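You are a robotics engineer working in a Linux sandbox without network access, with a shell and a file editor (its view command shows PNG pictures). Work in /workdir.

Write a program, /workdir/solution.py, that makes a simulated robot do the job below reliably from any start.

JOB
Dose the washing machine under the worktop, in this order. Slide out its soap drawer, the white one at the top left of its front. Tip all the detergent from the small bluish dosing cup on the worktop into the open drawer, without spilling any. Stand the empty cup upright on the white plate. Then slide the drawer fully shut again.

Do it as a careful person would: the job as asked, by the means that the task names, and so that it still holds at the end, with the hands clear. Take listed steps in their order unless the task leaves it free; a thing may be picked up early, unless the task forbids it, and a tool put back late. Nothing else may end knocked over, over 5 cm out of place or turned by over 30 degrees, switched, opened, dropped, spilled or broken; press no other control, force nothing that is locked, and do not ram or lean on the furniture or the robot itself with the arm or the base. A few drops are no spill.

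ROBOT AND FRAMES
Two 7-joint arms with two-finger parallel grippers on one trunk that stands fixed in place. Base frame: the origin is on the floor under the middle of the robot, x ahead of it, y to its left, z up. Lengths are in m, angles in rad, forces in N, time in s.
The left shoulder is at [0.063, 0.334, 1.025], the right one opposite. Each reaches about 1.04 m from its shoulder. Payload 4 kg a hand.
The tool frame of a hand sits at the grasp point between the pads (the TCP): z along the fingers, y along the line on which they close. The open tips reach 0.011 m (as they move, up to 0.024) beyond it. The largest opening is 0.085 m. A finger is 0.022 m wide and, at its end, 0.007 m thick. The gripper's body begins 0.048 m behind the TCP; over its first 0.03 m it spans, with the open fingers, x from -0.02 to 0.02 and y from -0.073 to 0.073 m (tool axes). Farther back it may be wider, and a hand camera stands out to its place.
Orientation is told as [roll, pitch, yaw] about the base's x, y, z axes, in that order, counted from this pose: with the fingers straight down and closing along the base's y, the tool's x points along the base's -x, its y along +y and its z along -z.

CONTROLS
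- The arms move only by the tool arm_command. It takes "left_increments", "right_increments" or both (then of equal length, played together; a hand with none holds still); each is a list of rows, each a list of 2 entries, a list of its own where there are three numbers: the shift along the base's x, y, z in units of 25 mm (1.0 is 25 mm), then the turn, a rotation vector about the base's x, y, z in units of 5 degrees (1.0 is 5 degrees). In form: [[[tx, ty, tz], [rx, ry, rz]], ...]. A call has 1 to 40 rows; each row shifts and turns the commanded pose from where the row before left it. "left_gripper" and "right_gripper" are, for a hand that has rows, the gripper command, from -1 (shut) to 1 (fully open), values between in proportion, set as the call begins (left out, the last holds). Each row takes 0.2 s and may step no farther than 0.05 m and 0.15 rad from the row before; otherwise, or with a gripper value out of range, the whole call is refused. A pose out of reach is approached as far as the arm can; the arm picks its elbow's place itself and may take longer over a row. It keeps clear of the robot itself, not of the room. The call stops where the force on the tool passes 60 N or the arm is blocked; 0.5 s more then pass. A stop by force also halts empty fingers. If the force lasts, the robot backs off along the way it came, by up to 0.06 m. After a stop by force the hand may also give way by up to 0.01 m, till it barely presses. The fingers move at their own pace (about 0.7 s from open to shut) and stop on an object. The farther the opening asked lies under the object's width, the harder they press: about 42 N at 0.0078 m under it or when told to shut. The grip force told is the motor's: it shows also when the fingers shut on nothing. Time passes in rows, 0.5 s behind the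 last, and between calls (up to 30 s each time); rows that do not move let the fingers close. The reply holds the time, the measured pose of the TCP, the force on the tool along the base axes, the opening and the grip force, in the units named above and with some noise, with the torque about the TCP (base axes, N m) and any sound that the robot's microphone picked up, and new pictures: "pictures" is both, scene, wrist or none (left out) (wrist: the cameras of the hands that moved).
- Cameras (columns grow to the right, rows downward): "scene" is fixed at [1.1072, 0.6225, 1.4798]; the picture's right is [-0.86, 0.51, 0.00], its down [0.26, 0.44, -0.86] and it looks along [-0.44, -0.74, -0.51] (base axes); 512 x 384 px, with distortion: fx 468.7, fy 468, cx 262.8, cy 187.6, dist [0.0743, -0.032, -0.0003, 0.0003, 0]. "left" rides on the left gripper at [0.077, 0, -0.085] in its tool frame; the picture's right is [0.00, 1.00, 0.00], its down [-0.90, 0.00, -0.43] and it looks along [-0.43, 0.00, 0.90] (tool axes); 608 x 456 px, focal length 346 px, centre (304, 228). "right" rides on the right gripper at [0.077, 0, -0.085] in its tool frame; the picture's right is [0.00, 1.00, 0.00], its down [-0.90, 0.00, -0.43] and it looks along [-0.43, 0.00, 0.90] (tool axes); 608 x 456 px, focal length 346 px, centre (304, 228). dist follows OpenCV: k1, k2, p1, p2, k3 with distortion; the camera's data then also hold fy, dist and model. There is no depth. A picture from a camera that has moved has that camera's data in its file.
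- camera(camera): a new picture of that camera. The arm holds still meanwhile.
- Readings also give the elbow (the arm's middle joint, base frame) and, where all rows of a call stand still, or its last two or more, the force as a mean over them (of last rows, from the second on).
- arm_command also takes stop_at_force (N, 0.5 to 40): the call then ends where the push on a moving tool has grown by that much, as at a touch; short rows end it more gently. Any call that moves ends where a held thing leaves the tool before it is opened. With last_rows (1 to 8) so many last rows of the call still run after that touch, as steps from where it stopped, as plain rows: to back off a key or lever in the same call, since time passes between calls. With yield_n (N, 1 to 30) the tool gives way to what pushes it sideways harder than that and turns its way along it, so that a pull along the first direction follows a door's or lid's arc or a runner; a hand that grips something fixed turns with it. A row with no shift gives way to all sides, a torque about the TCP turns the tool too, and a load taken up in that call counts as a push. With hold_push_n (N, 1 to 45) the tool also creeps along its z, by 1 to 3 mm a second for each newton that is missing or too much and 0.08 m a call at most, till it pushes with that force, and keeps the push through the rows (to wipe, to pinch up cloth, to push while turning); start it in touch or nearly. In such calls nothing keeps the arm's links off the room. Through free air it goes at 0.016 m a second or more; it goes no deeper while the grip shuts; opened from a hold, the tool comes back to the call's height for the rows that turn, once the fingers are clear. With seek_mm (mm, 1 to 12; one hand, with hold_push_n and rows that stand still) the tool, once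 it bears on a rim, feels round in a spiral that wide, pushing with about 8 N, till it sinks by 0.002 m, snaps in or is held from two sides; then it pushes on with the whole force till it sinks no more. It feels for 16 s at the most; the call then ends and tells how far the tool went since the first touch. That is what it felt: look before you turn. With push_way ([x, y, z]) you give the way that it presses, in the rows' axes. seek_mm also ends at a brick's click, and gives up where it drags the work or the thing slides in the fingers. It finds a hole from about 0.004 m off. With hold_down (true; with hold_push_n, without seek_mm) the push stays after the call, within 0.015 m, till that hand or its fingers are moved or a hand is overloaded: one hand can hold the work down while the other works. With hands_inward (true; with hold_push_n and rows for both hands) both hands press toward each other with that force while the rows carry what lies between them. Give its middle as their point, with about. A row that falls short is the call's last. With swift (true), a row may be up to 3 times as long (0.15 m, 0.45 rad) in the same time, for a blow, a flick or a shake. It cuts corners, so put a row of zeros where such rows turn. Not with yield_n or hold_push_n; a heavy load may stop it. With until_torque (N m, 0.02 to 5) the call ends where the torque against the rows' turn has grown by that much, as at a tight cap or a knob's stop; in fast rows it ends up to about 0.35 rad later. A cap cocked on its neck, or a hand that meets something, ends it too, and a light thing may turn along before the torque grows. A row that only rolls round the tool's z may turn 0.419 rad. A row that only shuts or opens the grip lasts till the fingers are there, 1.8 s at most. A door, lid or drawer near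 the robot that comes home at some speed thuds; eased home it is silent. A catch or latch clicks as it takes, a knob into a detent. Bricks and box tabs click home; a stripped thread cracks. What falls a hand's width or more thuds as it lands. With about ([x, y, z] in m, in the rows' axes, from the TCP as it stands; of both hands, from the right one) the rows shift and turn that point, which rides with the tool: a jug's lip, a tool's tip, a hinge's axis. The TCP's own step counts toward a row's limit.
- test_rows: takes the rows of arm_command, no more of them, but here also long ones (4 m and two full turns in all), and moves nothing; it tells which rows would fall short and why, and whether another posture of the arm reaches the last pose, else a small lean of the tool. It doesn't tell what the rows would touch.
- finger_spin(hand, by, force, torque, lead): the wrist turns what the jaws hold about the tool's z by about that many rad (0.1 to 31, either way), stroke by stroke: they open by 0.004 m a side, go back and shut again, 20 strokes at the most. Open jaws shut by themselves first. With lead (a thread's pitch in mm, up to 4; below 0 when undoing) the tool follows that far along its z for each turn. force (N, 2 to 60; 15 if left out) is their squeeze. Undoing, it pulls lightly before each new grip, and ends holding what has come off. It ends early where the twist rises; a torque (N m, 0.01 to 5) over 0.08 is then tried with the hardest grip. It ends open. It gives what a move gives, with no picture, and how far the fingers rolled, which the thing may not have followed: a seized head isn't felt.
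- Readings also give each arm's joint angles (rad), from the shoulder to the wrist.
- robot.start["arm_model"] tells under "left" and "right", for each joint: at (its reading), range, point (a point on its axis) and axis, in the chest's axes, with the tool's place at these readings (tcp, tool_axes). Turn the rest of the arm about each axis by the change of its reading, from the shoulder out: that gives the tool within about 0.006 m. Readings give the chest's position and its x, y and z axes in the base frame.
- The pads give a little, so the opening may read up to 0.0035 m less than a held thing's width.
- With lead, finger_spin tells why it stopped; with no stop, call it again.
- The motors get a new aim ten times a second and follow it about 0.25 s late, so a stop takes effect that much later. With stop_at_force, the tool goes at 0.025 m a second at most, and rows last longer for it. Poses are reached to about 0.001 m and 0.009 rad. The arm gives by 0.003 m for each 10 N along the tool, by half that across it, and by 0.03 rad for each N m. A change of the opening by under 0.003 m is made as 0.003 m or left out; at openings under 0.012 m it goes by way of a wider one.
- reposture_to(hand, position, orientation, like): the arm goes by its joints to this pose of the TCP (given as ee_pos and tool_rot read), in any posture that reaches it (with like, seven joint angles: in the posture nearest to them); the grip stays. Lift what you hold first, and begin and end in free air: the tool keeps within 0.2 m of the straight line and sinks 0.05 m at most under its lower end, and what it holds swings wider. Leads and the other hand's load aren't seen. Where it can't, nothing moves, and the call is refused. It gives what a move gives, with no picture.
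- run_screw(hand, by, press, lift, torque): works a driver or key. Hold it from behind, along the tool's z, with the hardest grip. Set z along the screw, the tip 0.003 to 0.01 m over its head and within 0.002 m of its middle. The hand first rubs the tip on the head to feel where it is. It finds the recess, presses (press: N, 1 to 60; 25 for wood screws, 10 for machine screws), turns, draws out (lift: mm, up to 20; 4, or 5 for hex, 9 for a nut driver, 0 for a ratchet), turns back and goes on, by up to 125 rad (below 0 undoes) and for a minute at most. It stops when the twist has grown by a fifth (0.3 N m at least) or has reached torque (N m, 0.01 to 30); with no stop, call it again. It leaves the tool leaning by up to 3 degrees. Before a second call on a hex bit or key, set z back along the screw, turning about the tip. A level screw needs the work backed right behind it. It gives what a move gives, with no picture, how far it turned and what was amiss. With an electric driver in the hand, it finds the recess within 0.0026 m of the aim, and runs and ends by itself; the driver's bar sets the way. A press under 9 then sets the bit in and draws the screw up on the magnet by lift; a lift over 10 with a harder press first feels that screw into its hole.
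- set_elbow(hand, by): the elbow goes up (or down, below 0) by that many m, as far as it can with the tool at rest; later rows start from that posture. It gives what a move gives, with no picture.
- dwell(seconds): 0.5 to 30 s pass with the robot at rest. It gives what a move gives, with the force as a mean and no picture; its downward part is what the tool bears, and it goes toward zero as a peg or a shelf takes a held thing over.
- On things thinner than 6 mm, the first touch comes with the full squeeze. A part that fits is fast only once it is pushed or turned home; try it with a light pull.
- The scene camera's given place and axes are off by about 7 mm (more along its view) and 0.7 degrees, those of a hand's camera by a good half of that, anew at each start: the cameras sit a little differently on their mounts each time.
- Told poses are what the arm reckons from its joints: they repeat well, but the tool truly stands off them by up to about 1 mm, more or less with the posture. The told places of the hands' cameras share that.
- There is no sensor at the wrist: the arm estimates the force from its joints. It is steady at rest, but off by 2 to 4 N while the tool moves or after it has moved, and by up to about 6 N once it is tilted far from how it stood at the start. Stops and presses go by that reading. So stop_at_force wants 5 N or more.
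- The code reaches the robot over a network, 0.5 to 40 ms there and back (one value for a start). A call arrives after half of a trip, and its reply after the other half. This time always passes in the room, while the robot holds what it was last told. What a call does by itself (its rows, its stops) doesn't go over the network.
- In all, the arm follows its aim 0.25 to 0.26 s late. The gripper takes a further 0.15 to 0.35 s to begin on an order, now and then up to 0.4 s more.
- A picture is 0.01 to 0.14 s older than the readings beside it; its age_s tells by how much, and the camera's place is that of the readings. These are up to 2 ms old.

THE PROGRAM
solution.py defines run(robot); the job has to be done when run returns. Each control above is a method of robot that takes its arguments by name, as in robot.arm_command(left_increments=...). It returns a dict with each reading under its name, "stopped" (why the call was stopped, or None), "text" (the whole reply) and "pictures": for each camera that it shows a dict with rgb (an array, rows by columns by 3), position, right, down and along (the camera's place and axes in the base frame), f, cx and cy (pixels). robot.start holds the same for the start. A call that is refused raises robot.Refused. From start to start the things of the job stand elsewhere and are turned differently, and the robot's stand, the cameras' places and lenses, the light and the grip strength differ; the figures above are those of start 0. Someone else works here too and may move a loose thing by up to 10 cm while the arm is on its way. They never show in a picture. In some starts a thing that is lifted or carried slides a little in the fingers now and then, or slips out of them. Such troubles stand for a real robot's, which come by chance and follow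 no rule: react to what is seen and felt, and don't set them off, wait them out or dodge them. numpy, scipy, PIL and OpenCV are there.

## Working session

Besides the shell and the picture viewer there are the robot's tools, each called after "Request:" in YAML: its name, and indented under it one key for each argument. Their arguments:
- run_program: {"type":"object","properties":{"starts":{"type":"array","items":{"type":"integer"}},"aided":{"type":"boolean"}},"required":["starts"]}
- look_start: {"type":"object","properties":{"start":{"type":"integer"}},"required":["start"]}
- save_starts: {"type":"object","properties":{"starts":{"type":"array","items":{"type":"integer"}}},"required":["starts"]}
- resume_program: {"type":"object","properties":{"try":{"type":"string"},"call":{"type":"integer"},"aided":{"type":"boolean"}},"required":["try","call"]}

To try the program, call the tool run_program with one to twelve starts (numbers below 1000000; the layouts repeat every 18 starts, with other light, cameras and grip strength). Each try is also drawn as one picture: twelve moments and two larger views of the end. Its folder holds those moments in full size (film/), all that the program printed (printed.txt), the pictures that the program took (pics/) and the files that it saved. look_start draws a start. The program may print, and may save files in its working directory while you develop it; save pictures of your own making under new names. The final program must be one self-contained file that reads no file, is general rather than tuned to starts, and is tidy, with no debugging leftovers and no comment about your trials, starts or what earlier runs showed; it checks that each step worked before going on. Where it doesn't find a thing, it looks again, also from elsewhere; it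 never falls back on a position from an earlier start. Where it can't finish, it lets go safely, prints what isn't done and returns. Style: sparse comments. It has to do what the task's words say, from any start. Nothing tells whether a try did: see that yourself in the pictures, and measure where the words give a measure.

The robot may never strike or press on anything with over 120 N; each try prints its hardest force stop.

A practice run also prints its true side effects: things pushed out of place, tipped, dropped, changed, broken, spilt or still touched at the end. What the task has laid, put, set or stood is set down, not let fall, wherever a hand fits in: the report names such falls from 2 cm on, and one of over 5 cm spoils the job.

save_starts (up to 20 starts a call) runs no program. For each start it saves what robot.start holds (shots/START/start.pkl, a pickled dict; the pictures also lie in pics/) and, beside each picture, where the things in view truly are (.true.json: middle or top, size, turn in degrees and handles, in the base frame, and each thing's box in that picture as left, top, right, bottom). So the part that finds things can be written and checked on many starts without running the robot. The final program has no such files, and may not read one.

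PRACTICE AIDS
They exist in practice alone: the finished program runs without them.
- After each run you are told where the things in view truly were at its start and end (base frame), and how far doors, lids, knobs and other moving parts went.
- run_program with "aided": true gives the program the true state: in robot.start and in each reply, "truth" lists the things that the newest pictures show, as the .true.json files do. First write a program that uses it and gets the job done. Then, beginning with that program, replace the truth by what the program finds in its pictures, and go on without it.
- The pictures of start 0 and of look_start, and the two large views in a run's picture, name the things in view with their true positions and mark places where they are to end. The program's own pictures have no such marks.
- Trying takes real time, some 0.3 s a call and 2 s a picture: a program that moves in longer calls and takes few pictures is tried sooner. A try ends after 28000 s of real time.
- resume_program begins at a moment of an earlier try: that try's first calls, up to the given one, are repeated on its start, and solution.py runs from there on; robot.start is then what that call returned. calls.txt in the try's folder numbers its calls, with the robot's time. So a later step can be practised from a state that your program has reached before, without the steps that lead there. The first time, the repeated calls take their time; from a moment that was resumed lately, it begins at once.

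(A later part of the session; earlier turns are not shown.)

```bash
cd /workdir && cat src/f_steps.py && for f in dev/log_shim.py dev/truth_shim.py dev/build_aided.sh dev/recs.py dev/vis.py; do echo "#### $f"; cat $f; done
```

```text
    # Getting about.

    def travel(self, hand, goal, pose=None):
        """Go to a posture by the joints; False if no free way is found."""
        arm = self.arms[hand]
        corners = self.space(hand, transit=True, gap=self.gap(hand)).route(self.joints(hand), goal)
        if corners is None:
            return False
        for corner in corners:
            start = self.joints(hand)
            pieces = int((np.abs(corner - start) * [1, 1, 1, 1, 1, 1, 0.4]).max() / 0.7) + 1
            for q in np.linspace(start, corner, pieces + 1)[1:]:
                last = pose is not None and np.allclose(q, goal)
                T = (self.kitchen @ pose if last else arm.forward(q[None])[0][0]) @ DOWN
                try:
                    self.now = self.robot.reposture_to(
                        hand=hand, position=T[:3, 3].tolist(), like=q.tolist(),
                        orientation=Rotation.from_matrix(T[:3, :3]).as_euler('xyz').tolist())
                except self.robot.Refused:
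                    return False
                if self.now['stopped']:
                    raise Failed(f'the {hand} arm was stopped on its way: {self.now["stopped"]}')
                if np.abs(self.joints(hand) - q).max() > 0.6:
                    return False
        return True

    def make_room(self, plan):
        """Swing the idle arm away from where the plan takes the other."""
        hand = OTHER[plan.hand]
        arm, space, now = self.arms[hand], self.space(hand, transit=True), self.joints(hand)
        busy, busy_radii, _ = self.space(plan.hand).balls(np.linspace(plan.sweep, plan.sweep[1:] + [plan.q], 3, False).reshape(-1, 7))
        rests = np.array([now] + [[swing, lean, 0, 1.6, 0, 1.5 - lean, np.clip(now[6], -2.5, 2.5)]
                                  for swing in np.arange(-2.6, 2.7, 0.2) for lean in (0, -0.25)])
        balls, radii, _ = space.balls(rests)
        apart = np.linalg.norm(balls[:, :, None, None] - busy, axis=-1) - radii[:, None, None] - busy_radii
        cost = (20 * np.maximum(0.16 - apart.min((1, 2, 3)), 0) + 0.3 * np.abs(rests - now) @ JOINT_WEIGHT
                + 0.4 * (np.arange(len(rests)) > 0))
        cost[1:][space.clearance(rests[1:]) < 0.035] = np.inf
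        for k in np.argsort(cost)[:6]:
            if k == 0 or (np.isfinite(cost[k]) and self.travel(hand, rests[k])):
                return

    def enter(self, plans, what):
        """Bring a hand to the start of the best plan that it can get to."""
        for plan in best(plans, 8, lambda p: id(p.first), 1):
            self.make_room(plan)
            if abs(self.gap(plan.hand) - getattr(plan, 'gap', WIDE)) > 0.004:
                self.grip(plan.hand, getattr(plan, 'gap', WIDE))
            if self.travel(plan.hand, plan.first, plan.entry):
                return plan
        raise Failed(f'found no way to {what}')

    def look_at(self, target, eyes, hands, toward=None):
        """Aim a hand's camera at the target from one of the given places; gives the hand."""
        options = [dict(pose=viewpoint(eye, target, roll * DEG), cost=0.1 * k)
                   for k, eye in enumerate(eyes) for roll in range(0, 360, 30)]
        plans = [plan for hand in hands for plan in self.begin(hand, options, 8)
                 if self.space(hand, transit=True).clearance(plan.q[None])[0] > 0.0]
        for plan in plans:
            plan.cost += 0.2 * np.abs(plan.q - self.joints(plan.hand)) @ JOINT_WEIGHT
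            if toward is not None:
                plan.cost += 0.2 * np.abs(plan.q - toward) @ JOINT_WEIGHT
        return self.enter(plans, 'a place to look from').hand

    # The job.

    def open_drawer(self):
        plans = best([p for hand in self.arms for p in self.pull_plans(hand)], 1)
        if not plans:
            raise Failed('the drawer is out of reach')
        self.make_room(plans[0])
        self.refine_kitchen(self.look_at((FACE, -0.05, 0.77), DRAWER_VIEWS, [plans[0].hand], plans[0].first))
        tried = []
        for _ in range(3):
            plan = self.enter([p for hand in self.arms for p in self.pull_plans(hand)
                               if p.bite not in tried], 'the drawer')
            tried.append(plan.bite)
            if self.pull(plan):
                return
            self.shut_drawer()
        raise Failed('the handle does not stay in the fingers')

    def pull(self, plan):
        hand = plan.hand
        self.refine_kitchen(hand)
        self.grip(hand, plan.bite + 0.018)
        self.move(hand, shift(-0.035 * X) @ plan.grasp)
        self.move(hand, shift(-0.011 * X) @ plan.grasp, 0.06)
        if not self.slide(hand, 0.026 * X, 0.0012, stop_at_force=7):
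            raise Failed('felt no drawer front where it was seen')
        touch = self.pose(hand)
        error = touch[0, 3] + finger_lead(touch, self.gap(hand)) - FACE
        self.note('touch', error)
        if abs(error) > 0.012:
            self.slide(hand, -0.05 * X, 0.01)
            return False
        self.kitchen = self.kitchen @ shift(error * X)
        self.play(hand, [self.pose(hand), plan.grasp])
        self.grip(hand, 0)
        start = self.pose(hand)[0, 3]
        gripping = lambda: plan.bite - 0.012 < self.gap(hand) < plan.bite + 0.01
        for length in [0.02, 0.05, 0.055, 0.055]:
            if not gripping() or self.slide(hand, -length * X, 0.008):
                break
            self.opening = start - self.pose(hand)[0, 3]
        done = gripping() and self.opening > PULL - 0.01
        self.grip(hand, plan.bite + 0.02)
        self.slide(hand, -0.032 * X, 0.01)
        self.move(hand, shift(0.1 * Z) @ self.pose(hand))
        return done

    def cup_plans(self, hands, full):
        plans = []
        for hand in hands:
            grasps = self.grasp_plans(hand)
            plans += self.place_plans(self.pour_plans(grasps) if full else grasps, self.plate)
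        return plans

    def pick_cup(self, full):
        for _ in range(5):
            plan = self.enter(self.cup_plans(self.arms, full), 'the cup')
            hand, planned = plan.hand, self.cup
            if not self.see_cup(hand) or np.linalg.norm(self.cup - planned) > 0.03:
                continue
            near = lambda: between(hover(grasp()), grasp(), [0.45])[0]
            grasp = lambda: shift(self.cup - planned) @ plan.grasp
            self.move(hand, near())
            seen = self.cup
            if not self.see_cup(hand) or np.linalg.norm(self.cup - seen) > 0.012:
                self.move(hand, plan.entry)
                continue
            self.move(hand, grasp(), 0.07)
            self.grip(hand, CUP_SQUEEZE)
            if 2 * CUP_FOOT < self.gap(hand) < 2 * CUP_RIM + 0.004:
                self.held = hand, plan.held
                self.move(hand, shift((CARRY_Z - grasp()[2, 3]) * Z) @ grasp(), 0.06)
                return
            self.grip(hand, WIDE)
            self.move(hand, plan.entry)
        raise Failed('could not take hold of the cup')

    def pour(self):
        hand, held = self.held
        pours = self.pour_plans(self.here(hand, held=held))
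        plans = self.place_plans(pours, self.plate) or pours
        if not plans:
            raise Failed('cannot bring the cup over the drawer')
        plan = plans[0]
        self.snap(hand)
        self.move(hand, plan.over_bay, 0.09, wrap(heading(plan.over_bay) - heading(self.pose(hand))) * Z)
        self.snap(hand)
        tilts = np.r_[0, 1, 3:24:3, 24:96:1.5, 96:121:3] * DEG
        path = pour_poses(plan.over_bay, held, plan.toward, self.opening, tilts)
        self.move(hand, path[0], 0.07)
        self.play(hand, path)
        self.expect(hand, path[-1])
        self.now = self.robot.dwell(seconds=5); self.snap(hand)
        self.play(hand, pour_poses(plan.over_bay, held, plan.toward, self.opening, np.linspace(0, FULL_TILT, 21))[::-1])
        self.move(hand, plan.over_bay)
        self.snap(hand)

    def place_cup(self):
        hand, held = self.held
        self.see_plate(hand)
        plans = self.place_plans(self.here(hand, held=held), self.plate)
        if not plans:
            raise Failed('cannot reach the plate')
        over = plans[0].over_spot
        self.move(hand, over, 0.12, wrap(heading(over) - heading(self.pose(hand))) * Z)
        self.see_plate(hand)
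        self.move(hand, shift((self.plate[2] + 0.025 - (over @ held)[2, 3]) * Z) @ over, 0.08)
        if not self.slide(hand, -0.038 * Z, 0.001, stop_at_force=6):
            raise Failed('felt no plate under the cup')
        self.cup = (self.pose(hand) @ held)[:3, 3]
        self.note('down', self.cup)
        self.held = None
        self.grip(hand, WIDE)
        self.move(hand, hover(self.pose(hand)), 0.08)
        self.snap(hand)

    def shut_drawer(self):
        plan = self.enter([p for hand in self.arms for p in self.push_plans(hand)], 'the drawer front')
        hand = plan.hand
        self.snap(hand)
        self.move(hand, shift(-0.08 * Z) @ plan.entry)
        self.move(hand, shift(-0.012 * X) @ plan.home, 0.05)
        stopped = self.slide(hand, 0.024 * X, 0.001, stop_at_force=10)
        short = plan.home[0, 3] - self.pose(hand)[0, 3]
        self.note('short', short)
        self.slide(hand, -0.06 * X, 0.012)
        self.snap(hand)
        if not stopped or short > 0.004:
            raise Failed('the drawer does not go home')
        self.opening = 0.0

    def do(self):
        self.survey()
        self.open_drawer()
        self.todo.pop(0)
        self.pick_cup(True)
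        self.pour()
        self.todo.pop(0)
        self.place_cup()
        self.todo.pop(0)
        self.shut_drawer()
        self.todo.pop(0)


DRAWER_VIEWS = [(-0.26, y, z) for z in (0.95, 1.03) for y in (-0.05, 0.05, -0.15)] + [(-0.2, -0.05, 1.05), (-0.2, -0.2, 1.0), (-0.2, 0.1, 1.0)]
CUP_SQUEEZE = 0.044


def run(robot):
    job = Job(robot)
    try:
        job.do()
    except (Failed, robot.Refused) as trouble:
        print(f'Stopped: {trouble}. Not done: {", ".join(job.todo)}.')
#### dev/log_shim.py


# ---- practice logging ----
import pickle as _pk
class _Log:
    def __init__(s, r): s.r = r; s.start = r.start; s.Refused = r.Refused; s.n = 0; s.rec = []; s.now = r.start; s.job = None
    def out(s, *a): print(*a, file=open('log.txt', 'a'))
    def __getattr__(s, name):
        def call(**a):
            s.n += 1
            try: d = getattr(s.r, name)(**a)
            except s.r.Refused as e:
                s.out(s.n, name, "REFUSED", e); raise
            if 't' in d and name != 'test_rows':
                s.now = d
                h = a.get('hand') or ('left' if 'left_increments' in a else 'right' if 'right_increments' in a else None) or s.h
                s.h = h
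                extra = [l for l in d['text'].split('\n') if not l.startswith(('t:', 'left_', 'right_', 'chest')) and 'joints allow' not in l]
                j = s.job; j.now = d; P = j.pose(h) if j.kitchen is not None else np.eye(4)
                s.out(s.n, name[:5], h[0], 't', d['t'], 'p', P[:3, 3].round(4), 'F', j.force(h).round(1), 'gap', d[h + '_finger_gap'], d[h + '_gripper_force'], 'q', np.round(d[h + '_joint angles'], 2),
                      ('like', np.abs(np.array(a['like']) - d[h + '_joint angles']).max().round(2)) if 'like' in a else '', *extra)
            for c, p in (d.get('pictures') or {}).items():
                import sys as _s
                fr = _s._getframe(1); tags = []
                while fr: tags.append(fr.f_code.co_name); fr = fr.f_back
                p = dict(p); p['rgb'] = cv2.imencode('.png', p['rgb'])[1]
                j = s.job
                s.rec.append(dict(n=s.n, cam=c, pic=p, truth=d.get('truth'), now={k: v for k, v in s.now.items() if k not in ('pictures', 'truth')}, tags=tags, kitchen=j.kitchen, opening=j.opening, held=j.held, cup=j.cup, plate=j.plate))
            return d
        return call
_run = run
_Job = Job
class Job(_Job):
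    def __init__(s, robot): super().__init__(robot); robot.job = s
    def note(s, *a): s.robot.out('  #', *a)
def run(robot):
    np.set_printoptions(suppress=True, linewidth=200, legacy='1.25')
    L = _Log(robot)
    try: _run(L)
    finally: _pk.dump(L.rec, open('rec.pkl', 'wb'))
#### dev/truth_shim.py


_J2 = Job
class Job(_J2):
    def tr(s, d, name):
        return next((t for t in d['truth'] if name == t['name'].split()[-1]), None)
    def survey(s):
        t = s.tr(s.robot.start, 'drawer'); a = -np.array(t['axis']); th = np.round(np.arctan2(a[1], a[0]) / (np.pi / 4)) * np.pi / 4
        s.kitchen = shift(*t['handles'][0][:2], 0) @ turn(Z, th); s.upd(s.robot.start)
    def upd(s, d):
        f = lambda t, z: np.r_[apply(np.linalg.inv(s.kitchen), np.array(t['centre']))[:2], z]
        t = s.tr(d, 'cup')
        if t and not s.held: s.cup = f(t, TOP if t['foot_top_z'][0] < 0.904 else PLATE_WELL)
        if t: s.note('  cup', f(t, t['centre'][2]).round(4), {k: v for k, v in t.items() if k not in ('name', 'centre', 'size', 'box', 'yaw')})
        t = s.tr(d, 'plate')
        if t: s.plate = f(t, PLATE_WELL); s.note('  plate', s.plate.round(4))
    def snap(s, hand): s.upd(s.robot.camera(camera=hand))
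    def refine_kitchen(s, hand): s.robot.camera(camera=hand)
    def see_cup(s, hand): s.snap(hand); s.upd(s.robot.camera(camera='scene')); return True
    def see_plate(s, hand): s.snap(hand); s.upd(s.robot.camera(camera='scene')); return True
#### dev/build_aided.sh
cd /workdir; cat src/a_head.py src/b_arm.py src/c_plan.py src/e_job.py src/f_steps.py dev/log_shim.py dev/truth_shim.py > solution.py
#### dev/recs.py
import pickle,glob,cv2,numpy as np,re
from PIL import Image
def load(run):
    R=pickle.load(open(f'{run}/rec.pkl','rb'))
    for r in R:
        r['pic']['rgb']=cv2.imdecode(r['pic']['rgb'],cv2.IMREAD_UNCHANGED); r['run']=run; r['start']=int(re.search(r'start(\d+)',run).group(1))
    return R
def allrecs(pat,tag=None,cam=None):
    out=[]
    for run in sorted(glob.glob(pat)):
        try: R=load(run)
        except FileNotFoundError: continue
        out+=[r for r in R if (tag is None or tag in r['tags']) and (cam is None or (r['cam']=='scene')==(cam=='scene'))]
    return out
#### dev/vis.py
import sys,time,pickle; sys.path.insert(0,'/workdir/dev')
from geo import mframe,truths
from recs import allrecs,load
from mont import mont
from PIL import Image
exec(''.join(open(f'/workdir/src/{f}.py').read() for f in ['a_head','b_arm','c_plan','d_vision']))
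np.set_printoptions(precision=1,suppress=True,linewidth=190)
def start(s): return pickle.load(open(f'/workdir/shots/{s}/start.pkl','rb'))
def trueK(s):
    o,M=mframe(s); K=np.eye(4); K[:3,:3]=M; K[:3,3]=o; return K
_arms={}
def mkview(s,name,pic,now):
    if s%18 not in _arms: _arms[s%18]={h:Arm(start(s%18),h) for h in ('left','right')}
    B,R=[],[]
    for h,a in _arms[s%18].items():
        b,r,_=Space(a,np.eye(4),None,[],now[h+'_finger_gap']).balls(np.array(now[h+'_joint angles'])[None])
        n=9 if h==name else None
        B.append(b[0,:n]); R.append(r[:n])
    v=View(name,pic,np.vstack(B),np.concatenate(R)); v.rgb=pic['rgb']
    if 'dist' in pic: v.rgb=cv2.undistort(v.rgb,np.vstack([np.c_[np.diag(v.focal),v.centre],Z]),np.array(pic['dist']))
    return v
def startviews(s):
    d=start(s); return [mkview(s,c,p,d) for c,p in d['pictures'].items()]
def kerr(s,K):
    E=np.linalg.inv(trueK(s))@K; return np.r_[E[:2,3]*1e3,np.arctan2(E[1,0],E[0,0])/DEG]
def draw(v,S=None):
    im=(v.rgb*(0.6+0.4*v.clear[...,None])).astype('u1').copy()
    if S is not None and v in S.marks:
        P,N,F,K=S.marks[v]; m=S.misses(v,S.state)
        for p,f,e in zip(v.pixels(P,S.camera(v)),F,m):
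            cv2.circle(im,tuple(np.int32(f.round())),2,(0,255,0) if abs(e)<2 else (255,0,0),-1)
    return Image.fromarray(im)
def calibrated(s,recs):
    rs=[r for r in recs if 'refine_kitchen' in r['tags']]
    V=startviews(s); place,ev=guess_kitchen(V); S=Sight(place)
    L,En=[mkview(s,r['cam'],r['pic'],r['now']) for r in rs[:2]]
    S.add([L],[0.045,0.015,0.006]); S.add(V,[0.02,0.01]); S.add([En],[0.008,0.004])
    S.touches.append(apply(trueK(s),np.array([FACE,0,0.75]))); S.fit(2)
    return S,V
def tr(r,name):
    return next((np.array(t['centre']) for t in r['truth'] or [] if t['name'].split()[-1]==name),None)
def stage(r): return next((t for t in r['tags'] if t in ('pick_cup','pour','place_cup','shut_drawer','open_drawer','survey')),'')
```

```bash
cd /workdir && ls runs | tail -20; ls runs/009_start0; cat runs/009_start0/log.txt | cut -c1-220; cat /tmp/t6.py; cat dev/geo.py; cat dev/mont.py
```

```text
006_start17
007_start11
008_start10
008_start11
008_start2
008_start3
008_start4
008_start9
009_start0
009_start1
009_start12
009_start13
009_start14
009_start15
009_start16
009_start17
009_start5
009_start6
009_start7
009_start8
calls.txt
film
film.png
log.txt
pics
printed.txt
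rec.pkl
solution.py
  #   cup [0.256  0.0622 0.93  ] {'tilt': 0, 'foot_top_z': [0.9, 0.96]}
  #   plate [0.2249 0.2729 0.905 ]
1 repos l t 3.5 p [-0.4746 -0.013   1.1921] F [-0.6  0.6  0.9] gap 0.0851 0.0 q [ 0.23 -0.25  0.02  1.6   0.01  1.75  2.48] ('like', 0.03)
2 repos r t 7.1 p [-0.1632 -0.2698  1.1376] F [-0.2 -1.1  0.5] gap 0.0851 0.2 q [ 0.12  0.12 -0.8   1.49  0.21  1.63  1.68] ('like', 0.03)
3 repos r t 10.8 p [-0.2731 -0.3181  1.1619] F [ 1.3  0.4 -1. ] gap 0.0851 0.0 q [ 0.48  0.05 -0.92  1.5   0.3   1.74  0.67] ('like', 0.12)
4 repos r t 14.4 p [-0.1654 -0.1814  1.0344] F [ 0.  -0.4  0.5] gap 0.0851 0.1 q [ 0.76  0.44 -0.66  1.69  0.88  1.55 -0.35] ('like', 0.03)
5 repos r t 18.0 p [-0.1675 -0.0831  0.8912] F [ 1.6 -1.2 -0.3] gap 0.0851 0.1 q [ 1.07  0.82 -0.33  1.88  1.44  1.34 -1.35] ('like', 0.01)
7 arm_c r t 20.8 p [-0.1674 -0.083   0.8916] F [ 1.6 -1.2 -0.2] gap 0.0506 0.1 q [ 1.07  0.82 -0.33  1.88  1.44  1.34 -1.35] 
8 repos r t 22.6 p [-0.0788 -0.0071  0.7802] F [1.8 0.1 0.3] gap 0.0506 0.0 q [ 1.    1.2  -0.16  1.44  1.43  1.34 -1.05] ('like', 0.03)
10 arm_c r t 23.9 p [-0.0797 -0.0073  0.7804] F [1.2 0.9 0. ] gap 0.0474 0.1 q [ 1.    1.2  -0.16  1.44  1.43  1.34 -1.05] 
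11 arm_c r t 25.3 p [-0.0443 -0.0064  0.7603] F [0.8 0.6 0.1] gap 0.0474 0.0 q [ 0.95  1.23 -0.13  1.46  1.48  1.28 -1.09] 
12 arm_c r t 26.6 p [-0.0202 -0.0071  0.7611] F [ 0.3  0.1 -2. ] gap 0.0474 0.1 q [ 0.92  1.22 -0.11  1.48  1.51  1.25 -1.1 ] 
13 arm_c r t 30.6 p [-0.008  -0.0067  0.7618] F [-2.5 -1.5 -1.5] gap 0.0474 0.0 q [ 0.9   1.22 -0.1   1.48  1.52  1.24 -1.1 ]  stopped in row 18 (right hand): the force on the tool changed by as much as was asked; the co
  # touch 0.0009056791642337927
14 arm_c r t 31.4 p [-0.0096 -0.0071  0.7601] F [-0.9 -1.8  0.9] gap 0.0474 0.6 q [ 0.9   1.22 -0.1   1.49  1.53  1.24 -1.1 ] 
15 arm_c r t 32.7 p [-0.0091 -0.0069  0.7612] F [0.4 2.2 2.4] gap 0.0307 42.2 q [ 0.91  1.22 -0.1   1.49  1.53  1.24 -1.11] 
16 arm_c r t 33.9 p [-0.0269 -0.0069  0.7609] F [1.5 2.2 3.7] gap 0.0304 41.8 q [ 0.94  1.23 -0.11  1.48  1.51  1.26 -1.11] 
17 arm_c r t 35.8 p [-0.0776 -0.0071  0.7612] F [3.7 0.2 3. ] gap 0.0304 41.6 q [ 1.01  1.25 -0.13  1.42  1.44  1.33 -1.09] 
18 arm_c r t 37.7 p [-0.1337 -0.0068  0.7612] F [2.  2.3 3.4] gap 0.0304 42.0 q [ 1.1   1.28 -0.16  1.34  1.37  1.41 -1.05] 
19 arm_c r t 39.6 p [-0.1884 -0.0071  0.7611] F [1.8 1.4 3. ] gap 0.0304 41.9 q [ 1.18  1.31 -0.18  1.23  1.31  1.48 -1.01] 
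20 arm_c r t 41.8 p [-0.1886 -0.0073  0.7609] F [ 0.6  0.4 -0.8] gap 0.0506 0.1 q [ 1.18  1.31 -0.18  1.22  1.31  1.49 -1.01] 
21 arm_c r t 43.2 p [-0.222  -0.0073  0.7596] F [ 1.5  0.6 -1. ] gap 0.0506 0.1 q [ 1.22  1.33 -0.2   1.16  1.27  1.52 -0.97] 
22 arm_c r t 45.3 p [-0.2219 -0.0077  0.8598] F [ 0.7  0.  -1.8] gap 0.0506 0.0 q [ 1.21  1.14 -0.23  1.24  1.25  1.58 -0.87] 
23 repos r t 51.5 p [-0.1488 -0.1092  0.9396] F [ 0.6  0.4 -0.2] gap 0.0506 0.0 q [ 1.24  0.87 -0.13  1.74  1.24  1.53 -1.03] ('like', 0.01)
24 repos r t 53.5 p [-0.0529 -0.2485  1.0134] F [-0.3  1.  -0.9] gap 0.0506 0.1 q [ 1.26  0.6  -0.04  2.23  1.22  1.5  -1.2 ] ('like', 0.01)
25 repos r t 56.0 p [-0.1391 -0.3043  1.0219] F [-1.4  0.3 -2. ] gap 0.0506 0.1 q [ 1.19  0.3  -0.07  1.91  0.62  1.51 -1.05] ('like', 0.05)
26 repos r t 58.5 p [-0.3222 -0.2994  1.1276] F [ 1.  -1.4 -2. ] gap 0.0506 0.0 q [ 1.09  0.   -0.11  1.59  0.    1.5  -0.87] ('like', 0.11)
27 repos l t 61.1 p [-0.2123  0.0588  1.1253] F [0.6 0.  0.9] gap 0.0851 0.1 q [ 0.19  0.15 -0.21  1.51  0.03  1.12  1.83] ('like', 0.0)
28 repos l t 63.7 p [0.0178 0.0561 1.0527] F [-1.4  0.1  1.4] gap 0.0851 0.1 q [ 0.16  0.55 -0.42  1.42  0.03  0.5   1.18] ('like', 0.02)
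29 repos l t 66.3 p [0.1671 0.0621 1.01  ] F [-0.   2.   3.5] gap 0.0851 0.0 q [ 0.1   0.95 -0.67  1.33  0.05 -0.13  0.53] ('like', 0.01)
  #   cup [0.2551 0.0622 0.93  ] {'tilt': 0, 'foot_top_z': [0.9, 0.96]}
  #   plate [0.224  0.2729 0.905 ]
  #   cup [0.2551 0.0622 0.93  ] {'tilt': 0, 'foot_top_z': [0.9, 0.96]}
  #   plate [0.224  0.2729 0.905 ]
32 arm_c l t 67.9 p [0.2044 0.062  0.9772] F [1.4 1.7 2.3] gap 0.0851 0.1 q [ 0.17  1.06 -0.64  1.19  0.06 -0.11  0.54] 
  #   cup [0.2551 0.0622 0.93  ] {'tilt': 0, 'foot_top_z': [0.9, 0.96]}
  #   plate [0.224  0.2729 0.905 ]
  #   cup [0.2551 0.0622 0.93  ] {'tilt': 0, 'foot_top_z': [0.9, 0.96]}
  #   plate [0.224  0.2729 0.905 ]
35 arm_c l t 70.2 p [0.2515 0.0619 0.9351] F [-0.8  2.2  3.7] gap 0.0851 0.1 q [ 0.24  1.21 -0.64  0.96  0.09 -0.05  0.56] 
36 arm_c l t 72.2 p [0.2512 0.0628 0.9356] F [-0.4  0.6  4.8] gap 0.0512 32.7 q [ 0.24  1.21 -0.65  0.96  0.09 -0.05  0.56] 
37 arm_c l t 74.5 p [0.2518 0.0619 0.9941] F [-1.1  1.4  1.1] gap 0.0512 32.1 q [ 0.27  1.11 -0.59  0.94  0.05  0.04  0.51] 
  #   cup [0.2565 0.0636 0.989 ] {'tilt': 0, 'foot_top_z': [0.958, 1.019]}
  #   plate [0.224  0.2729 0.905 ]
39 arm_c l t 80.9 p [-0.0696  0.0409  0.9934] F [-0.3  1.3  1.4] gap 0.0512 32.7 q [-0.62  1.01 -1.23  1.98  0.43 -0.14  0.67] 
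  #   cup [-0.0653  0.0417  0.988 ] {'tilt': 0, 'foot_top_z': [0.958, 1.018]}
  #   plate [0.224  0.2729 0.905 ]
41 arm_c l t 84.5 p [-0.0952  0.0087  0.8777] F [0.8 1.4 1.7] gap 0.0512 32.6 q [-0.52  1.19 -0.99  2.14  0.49 -0.48  0.8 ] 
42 arm_c l t 93.0 p [-0.0972  0.0058  0.88  ] F [0.4 0.1 1.3] gap 0.0512 32.0 q [-0.52  1.33 -1.17  1.53  0.01  0.72  0.25] 
43 arm_c l t 98.5 p [-0.0808  0.0276  0.8981] F [-2.3  1.5  1.1] gap 0.0512 25.3 q [-0.35  1.53 -1.07  1.01 -0.29  1.35 -0.25] 
44 dwell l t 104.0 p [-0.0809  0.0276  0.8982] F [-2.4  1.7  1.3] gap 0.0512 25.3 q [-0.35  1.53 -1.07  1.01 -0.29  1.35 -0.25] 
  #   cup [-0.0808  0.0219  0.899 ] {'tilt': 120, 'foot_top_z': [0.857, 0.94]}
  #   plate [0.224  0.2729 0.905 ]
46 arm_c l t 108.7 p [-0.0955  0.0086  0.8785] F [0.1 2.  2.4] gap 0.0512 25.0 q [-0.52  1.2  -1.    2.14  0.47 -0.48  0.82] 
47 arm_c l t 111.0 p [-0.0695  0.0416  0.9937] F [-0.   1.8  1.9] gap 0.0512 25.4 q [-0.62  1.   -1.22  1.98  0.42 -0.14  0.67] 
  #   cup [-0.0653  0.0417  0.988 ] {'tilt': 1, 'foot_top_z': [0.957, 1.018]}
  #   plate [0.224  0.2729 0.905 ]
  #   cup [-0.0653  0.0417  0.988 ] {'tilt': 1, 'foot_top_z': [0.957, 1.018]}
  #   plate [0.224  0.2729 0.905 ]
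  #   cup [-0.0653  0.0417  0.988 ] {'tilt': 1, 'foot_top_z': [0.957, 1.018]}
  #   plate [0.224  0.2729 0.905 ]
51 arm_c l t 116.8 p [0.2199 0.2727 0.9929] F [-0.5  0.9  2.2] gap 0.0512 25.3 q [ 0.04  1.4  -1.17  0.4   0.41  0.54  0.81] 
  #   cup [0.224  0.2744 0.987 ] {'tilt': 1, 'foot_top_z': [0.957, 1.018]}
  #   plate [0.224  0.2729 0.905 ]
  #   cup [0.224  0.2744 0.987 ] {'tilt': 1, 'foot_top_z': [0.957, 1.018]}
  #   plate [0.224  0.2729 0.905 ]
54 arm_c l t 118.8 p [0.2203 0.2726 0.9665] F [-2.   1.4  2.9] gap 0.0496 23.6 q [ 0.02  1.43 -1.18  0.43  0.4   0.5   0.84] 
55 arm_c l t 126.1 p [0.2203 0.2734 0.9407] F [0.9 2.2 4. ] gap 0.0496 23.6 q [ 0.02  1.47 -1.19  0.44  0.39  0.47  0.87]  stopped in row 34 (left hand): the force on the tool changed by as much as was asked; the command
  # down [0.22388656 0.27362936 0.90518472]
56 arm_c l t 127.5 p [0.2203 0.273  0.9402] F [1.3 2.  3.1] gap 0.0851 0.0 q [ 0.02  1.47 -1.19  0.44  0.39  0.47  0.87] 
57 arm_c l t 130.4 p [0.1349 0.273  1.0162] F [-0.6  1.4  1.8] gap 0.0851 0.0 q [-0.24  1.24 -1.12  0.92  0.37  0.33  0.72] 
  #   cup [0.2225 0.2744 0.935 ] {'tilt': 0, 'foot_top_z': [0.905, 0.965]}
  #   plate [0.224  0.2729 0.905 ]
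59 repos l t 133.9 p [-0.0299  0.2167  1.0478] F [-1.3  1.2  3.1] gap 0.0851 0.2 q [-0.22  0.74 -0.74  1.15  0.24  0.8   0.73] ('like', 0.01)
60 repos l t 136.2 p [-0.2909  0.1911  1.1253] F [-0.7 -0.8  1.1] gap 0.0851 0.0 q [-0.21  0.24 -0.36  1.38  0.12  1.28  0.73] ('like', 0.01)
61 repos l t 138.2 p [-0.5363  0.0467  1.1925] F [-1.3  0.2  0.5] gap 0.0851 0.0 q [-0.19 -0.25  0.    1.6   0.    1.75  0.72] ('like', 0.01)
62 arm_c r t 139.6 p [-0.3221 -0.2994  1.1274] F [ 0.1 -1.1 -0.9] gap 0.0 30.6 q [ 1.09  0.01 -0.11  1.59  0.    1.5  -0.87] 
63 repos r t 142.0 p [-0.0988 -0.0717  1.0337] F [ 0.1 -0.2 -2. ] gap 0.0 31.3 q [ 1.2   0.68  0.41  1.22  0.46  1.45 -1.31] ('like', 0.01)
64 reposture_to REFUSED it found no way there; nothing moved
65 repos r t 143.9 p [-0.0229  0.022   1.0472] F [-0.6  0.1 -2.1] gap 0.0 31.5 q [ 1.19  0.98  0.48  1.03  0.86  1.43 -1.61] ('like', 0.01)
66 reposture_to REFUSED it found no way there; nothing moved
67 repos r t 146.4 p [-0.1295  0.1646  0.9033] F [ 1.8  0.1 -0.5] gap 0.0 31.0 q [ 1.21  1.08  0.57  0.97  0.36  0.86 -1.12] ('like', 0.01)
68 repos r t 148.8 p [-0.2615  0.2984  0.9034] F [ 1.3 -2.4  0.2] gap 0.0 32.0 q [ 1.24  1.18  0.68  0.92 -0.13  0.27 -0.64] ('like', 0.01)
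69 repos r t 151.2 p [-0.3168  0.3643  1.0241] F [ 2.8 -1.6  1.1] gap 0.0 31.6 q [ 1.26  1.27  0.75  0.87 -0.63 -0.32 -0.12] ('like', 0.02)
70 repos r t 153.7 p [-0.2702  0.3123  1.1549] F [ 2.5 -1.   1.4] gap 0.0 31.1 q [ 1.28  1.36  0.83  0.82 -1.09 -0.91  0.36] ('like', 0.04)
71 repos r t 156.1 p [-0.1886  0.1533  1.1907] F [ 0.9 -0.9  1.3] gap 0.0 31.4 q [ 1.31  1.46  0.92  0.77 -1.57 -1.49  0.84] ('like', 0.06)
72 repos r t 158.1 p [-0.1513  0.0889  1.0513] F [0.4 0.7 0.3] gap 0.0 31.3 q [ 1.37  1.4   0.67  0.77 -2.   -1.61  0.94] ('like', 0.09)
73 repos r t 160.2 p [-0.2159 -0.0005  0.8826] F [ 0.8  2.1 -1.5] gap 0.0 31.7 q [ 1.45  1.37  0.52  0.77 -2.5  -1.68  1.05] ('like', 0.1)
  #   cup [0.2225 0.2744 0.935 ] {'tilt': 0, 'foot_top_z': [0.905, 0.965]}
  #   plate [0.224  0.2729 0.905 ]
75 arm_c r t 162.0 p [-0.2164  0.0006  0.8032] F [0.6 0.6 0.1] gap 0.0 31.3 q [ 1.43  1.51  0.5   0.68 -2.53 -1.67  0.99] 
76 arm_c r t 168.9 p [-0.0145  0.0001  0.8038] F [-1.6  0.1 -1.1] gap 0.0 31.5 q [ 1.25  1.39  0.58  1.13 -2.4  -1.21  0.88] 
77 arm_c r t 173.9 p [-0.0027  0.0001  0.804 ] F [-0.3  0.4 -0.9] gap 0.0 32.0 q [ 1.24  1.39  0.59  1.14 -2.41 -1.18  0.88]  heard: click stopped in row 22 (right hand): the force on the tool changed by as much as was a
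  # short 0.0007149274682533846
78 arm_c r t 175.6 p [-0.0633  0.0001  0.8037] F [ 0.7  1.1 -0.5] gap 0.0 31.8 q [ 1.3   1.4   0.55  1.07 -2.43 -1.3   0.89] 
  #   cup [0.2225 0.2744 0.935 ] {'tilt': 0, 'foot_top_z': [0.905, 0.965]}
  #   plate [0.224  0.2729 0.905 ]
exec(open('/workdir/dev/vis.py').read())
import glob
def tool(r,inv):
    h=r['cam']; T=shift(r['now'][h+'_ee_pos']); T[:3,:3]=Rotation.from_euler('xyz',r['now'][h+'_tool_rot']).as_matrix(); return inv@T@DOWN
st={k:[] for k in ['plate+','plate-','blob+','blob-','blobmiss','glass-','level','coarse']}
for run in sorted(glob.glob('/workdir/runs/00[89]*')):
    R=load(run); s=R[0]['start']; S,V=calibrated(s,R); inv=np.linalg.inv(S.kitchen()); T=truths(s)
    st['coarse'].append(kerr(s,Sight(guess_kitchen(V)[0]).kitchen()))
    plate=apply(inv,np.array(T['white side plate']['centre'])); cup=apply(inv,np.array(T['detergent dosing cup']['centre'])); lv=[]
    for r,v in [(None,v) for v in V]+[(r,mkview(s,r['cam'],r['pic'],r['now'])) for r in R]:
        v.pose=S.camera(v); sc,p=find_plate(v); g=stage(r) if r else 'start'
        if p is not None:
            e=np.linalg.norm((p-plate)[:2]); st['plate+' if e<0.05 else 'plate-'].append((round(sc,2),s,g[:4],v.name[0],round(e*1e3)))
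        if g in ('start','open_drawer','pick_cup'):
            sc,p=find_detergent(v)
            if p is not None:
                e=np.linalg.norm((p-cup)[:2]); st['blob+' if e<0.06 else 'blob-'].append((round(e*1e3),s,g[:4],v.name[0],round(sc,2)))
            elif v.name=='scene' or g=='pick_cup': st['blobmiss'].append((s,g,v.name[0]))
        elif v.name=='scene':
            sc,p=find_detergent(v)
            if p is not None: st['blob-'].append((s,g,sc))
        if g=='pick_cup' and v.name!='scene':
            for d in ([0.09,0,0],[0,0.09,0],[0,-0.09,0]): st['glass-'].append(round(find_glass(v,np.r_[cup[:2],TOP]+d,0.03)[0],2))
        if r and r['held'] and v.name!='scene' and tr(r,'cup') is not None:
            foot=(tool(r,inv)@r['held'][1])
            if foot[2,2]>0.9:
                l=find_level(v,foot[:3,3]); lv.append(None if l is None else round((l+foot[2,3]-apply(inv,tr(r,'cup'))[2]+0.03)*1e3,1))
    st['level'].append((s,lv))
P=lambda *a: print(*[str(x).replace('np.float64','').replace('np.float32','').replace("'",'') for x in a])
P('coarse',np.abs(st['coarse']).max(0))
P('plate+ low',sorted(st['plate+'])[:25]); P('plate+ err',sorted([x for x in st['plate+'] if x[3]!='s' and x[0]>.45],key=lambda x:-x[4])[:8]); P('plate-',sorted(st['plate-'])[::-1][:12]); P('blob+',sorted(st['blob+'])[::-1][:12]); P('blob-',st['blob-'],st['blobmiss']); P('glass-',sorted(st['glass-'])[-8:]); P(st['level'])
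import numpy as np, pickle, json, cv2
from PIL import Image, ImageDraw
def truths(s):
    T={}
    for c in ['scene','left','right']:
        for t in json.load(open(f'/workdir/shots/{s}/pics/000_{c}.true.json'))['things']: T.setdefault(t['name'],t)
    return T
def mframe(s):
    t=truths(s%18)['washing machine soap drawer']; a=-np.array(t['axis']); th=np.round(np.arctan2(a[1],a[0])/(np.pi/4))*np.pi/4
    o=np.array(t['handles'][0]); o[2]=0
    return o,np.array([[np.cos(th),-np.sin(th),0],[np.sin(th),np.cos(th),0],[0,0,1]])
def loadpic(f):
    c=json.load(open(f[:-4]+'.json')); c={k:(np.array(v) if isinstance(v,list) else v) for k,v in c.items()}
    c['rgb']=np.array(Image.open(f).convert('RGB')); return c
def proj(c,P):
    d=np.asarray(P,float)-c['position']; z=d@c['along']; x=d@c['right']/z; y=d@c['down']/z
    if 'dist' in c:
        k1,k2,p1,p2,k3=c['dist']; r=x*x+y*y; g=1+k1*r+k2*r*r+k3*r**3
        x,y=x*g+2*p1*x*y+p2*(r+2*x*x),y*g+p1*(r+2*y*y)+2*p2*x*y
        z=np.where(r>1.2,-1,z)
    return np.stack([c['cx']+c['f']*x,c['cy']+c.get('fy',c['f'])*y],-1),z
def ray(c,px):
    px=np.asarray(px,float).reshape(-1,1,2); K=np.array([[c['f'],0,c['cx']],[0,c.get('fy',c['f']),c['cy']],[0,0,1]])
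    n=cv2.undistortPoints(px,K,np.array(c.get('dist',np.zeros(5)),float))[:,0]
    return n[:,:1]*c['right']+n[:,1:]*c['down']+c['along']
def rectify(c,o,M,O,a,b,ra,rb,res,grid=0.05):
    A=np.arange(ra[0],ra[1],res*np.sign(ra[1]-ra[0])); B=np.arange(rb[0],rb[1],res*np.sign(rb[1]-rb[0]))
    P=(np.array(O)+A[None,:,None]*np.array(a)+B[:,None,None]*np.array(b))@M.T+o
    px,z=proj(c,P); px[z<0.02]=-10
    im=Image.fromarray(cv2.remap(c['rgb'],(px[...,0]-.5).astype('f4'),(px[...,1]-.5).astype('f4'),cv2.INTER_CUBIC))
    if grid:
        D=ImageDraw.Draw(im)
        ga=np.arange(np.ceil(min(ra)/grid),np.floor(max(ra)/grid)+1)*grid; gb=np.arange(np.ceil(min(rb)/grid),np.floor(max(rb)/grid)+1)*grid
        for g in ga:
            x=abs(g-ra[0])/res; D.text((x-10,12),f'{g:.2f}',fill=(255,255,0))
            for h in gb: y=abs(h-rb[0])/res; D.line([x-2,y,x+2,y],fill=(255,0,0)); D.line([x,y-2,x,y+2],fill=(255,0,0))
        for h in gb: D.text((2,abs(h-rb[0])/res-5),f'{h:.2f}',fill=(255,255,0))
    return im
from scipy.spatial.transform import Rotation as Rot
def fixcam(c,x):
    A=np.column_stack([c['right'],c['down'],c['along']]); c=dict(c); c['position']=c['position']+A@x[:3]; A=A@Rot.from_rotvec(x[3:6]).as_matrix(); c['right'],c['down'],c['along']=A.T; return c
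import sys
from PIL import Image,ImageDraw
def mont(files,out,cols,scale=1.0,labels=None):
    ims=[Image.open(f).convert('RGB') if isinstance(f,str) else f for f in files]
    w=int(max(i.width for i in ims)*scale);h=int(max(i.height for i in ims)*scale)
    rows=(len(ims)+cols-1)//cols
    M=Image.new('RGB',(w*cols,h*rows))
    for k,i in enumerate(ims):
        i=i.resize((int(i.width*scale),int(i.height*scale)),Image.LANCZOS)
        ImageDraw.Draw(i).text((3,3),str(labels[k] if labels else k),fill=(255,0,0))
        M.paste(i,((k%cols)*w,(k//cols)*h))
    M.save(out)
if __name__=='__main__':
    mont(sys.argv[4:],sys.argv[1],int(sys.argv[2]),float(sys.argv[3]),[f[-40:] for f in sys.argv[4:]])
```

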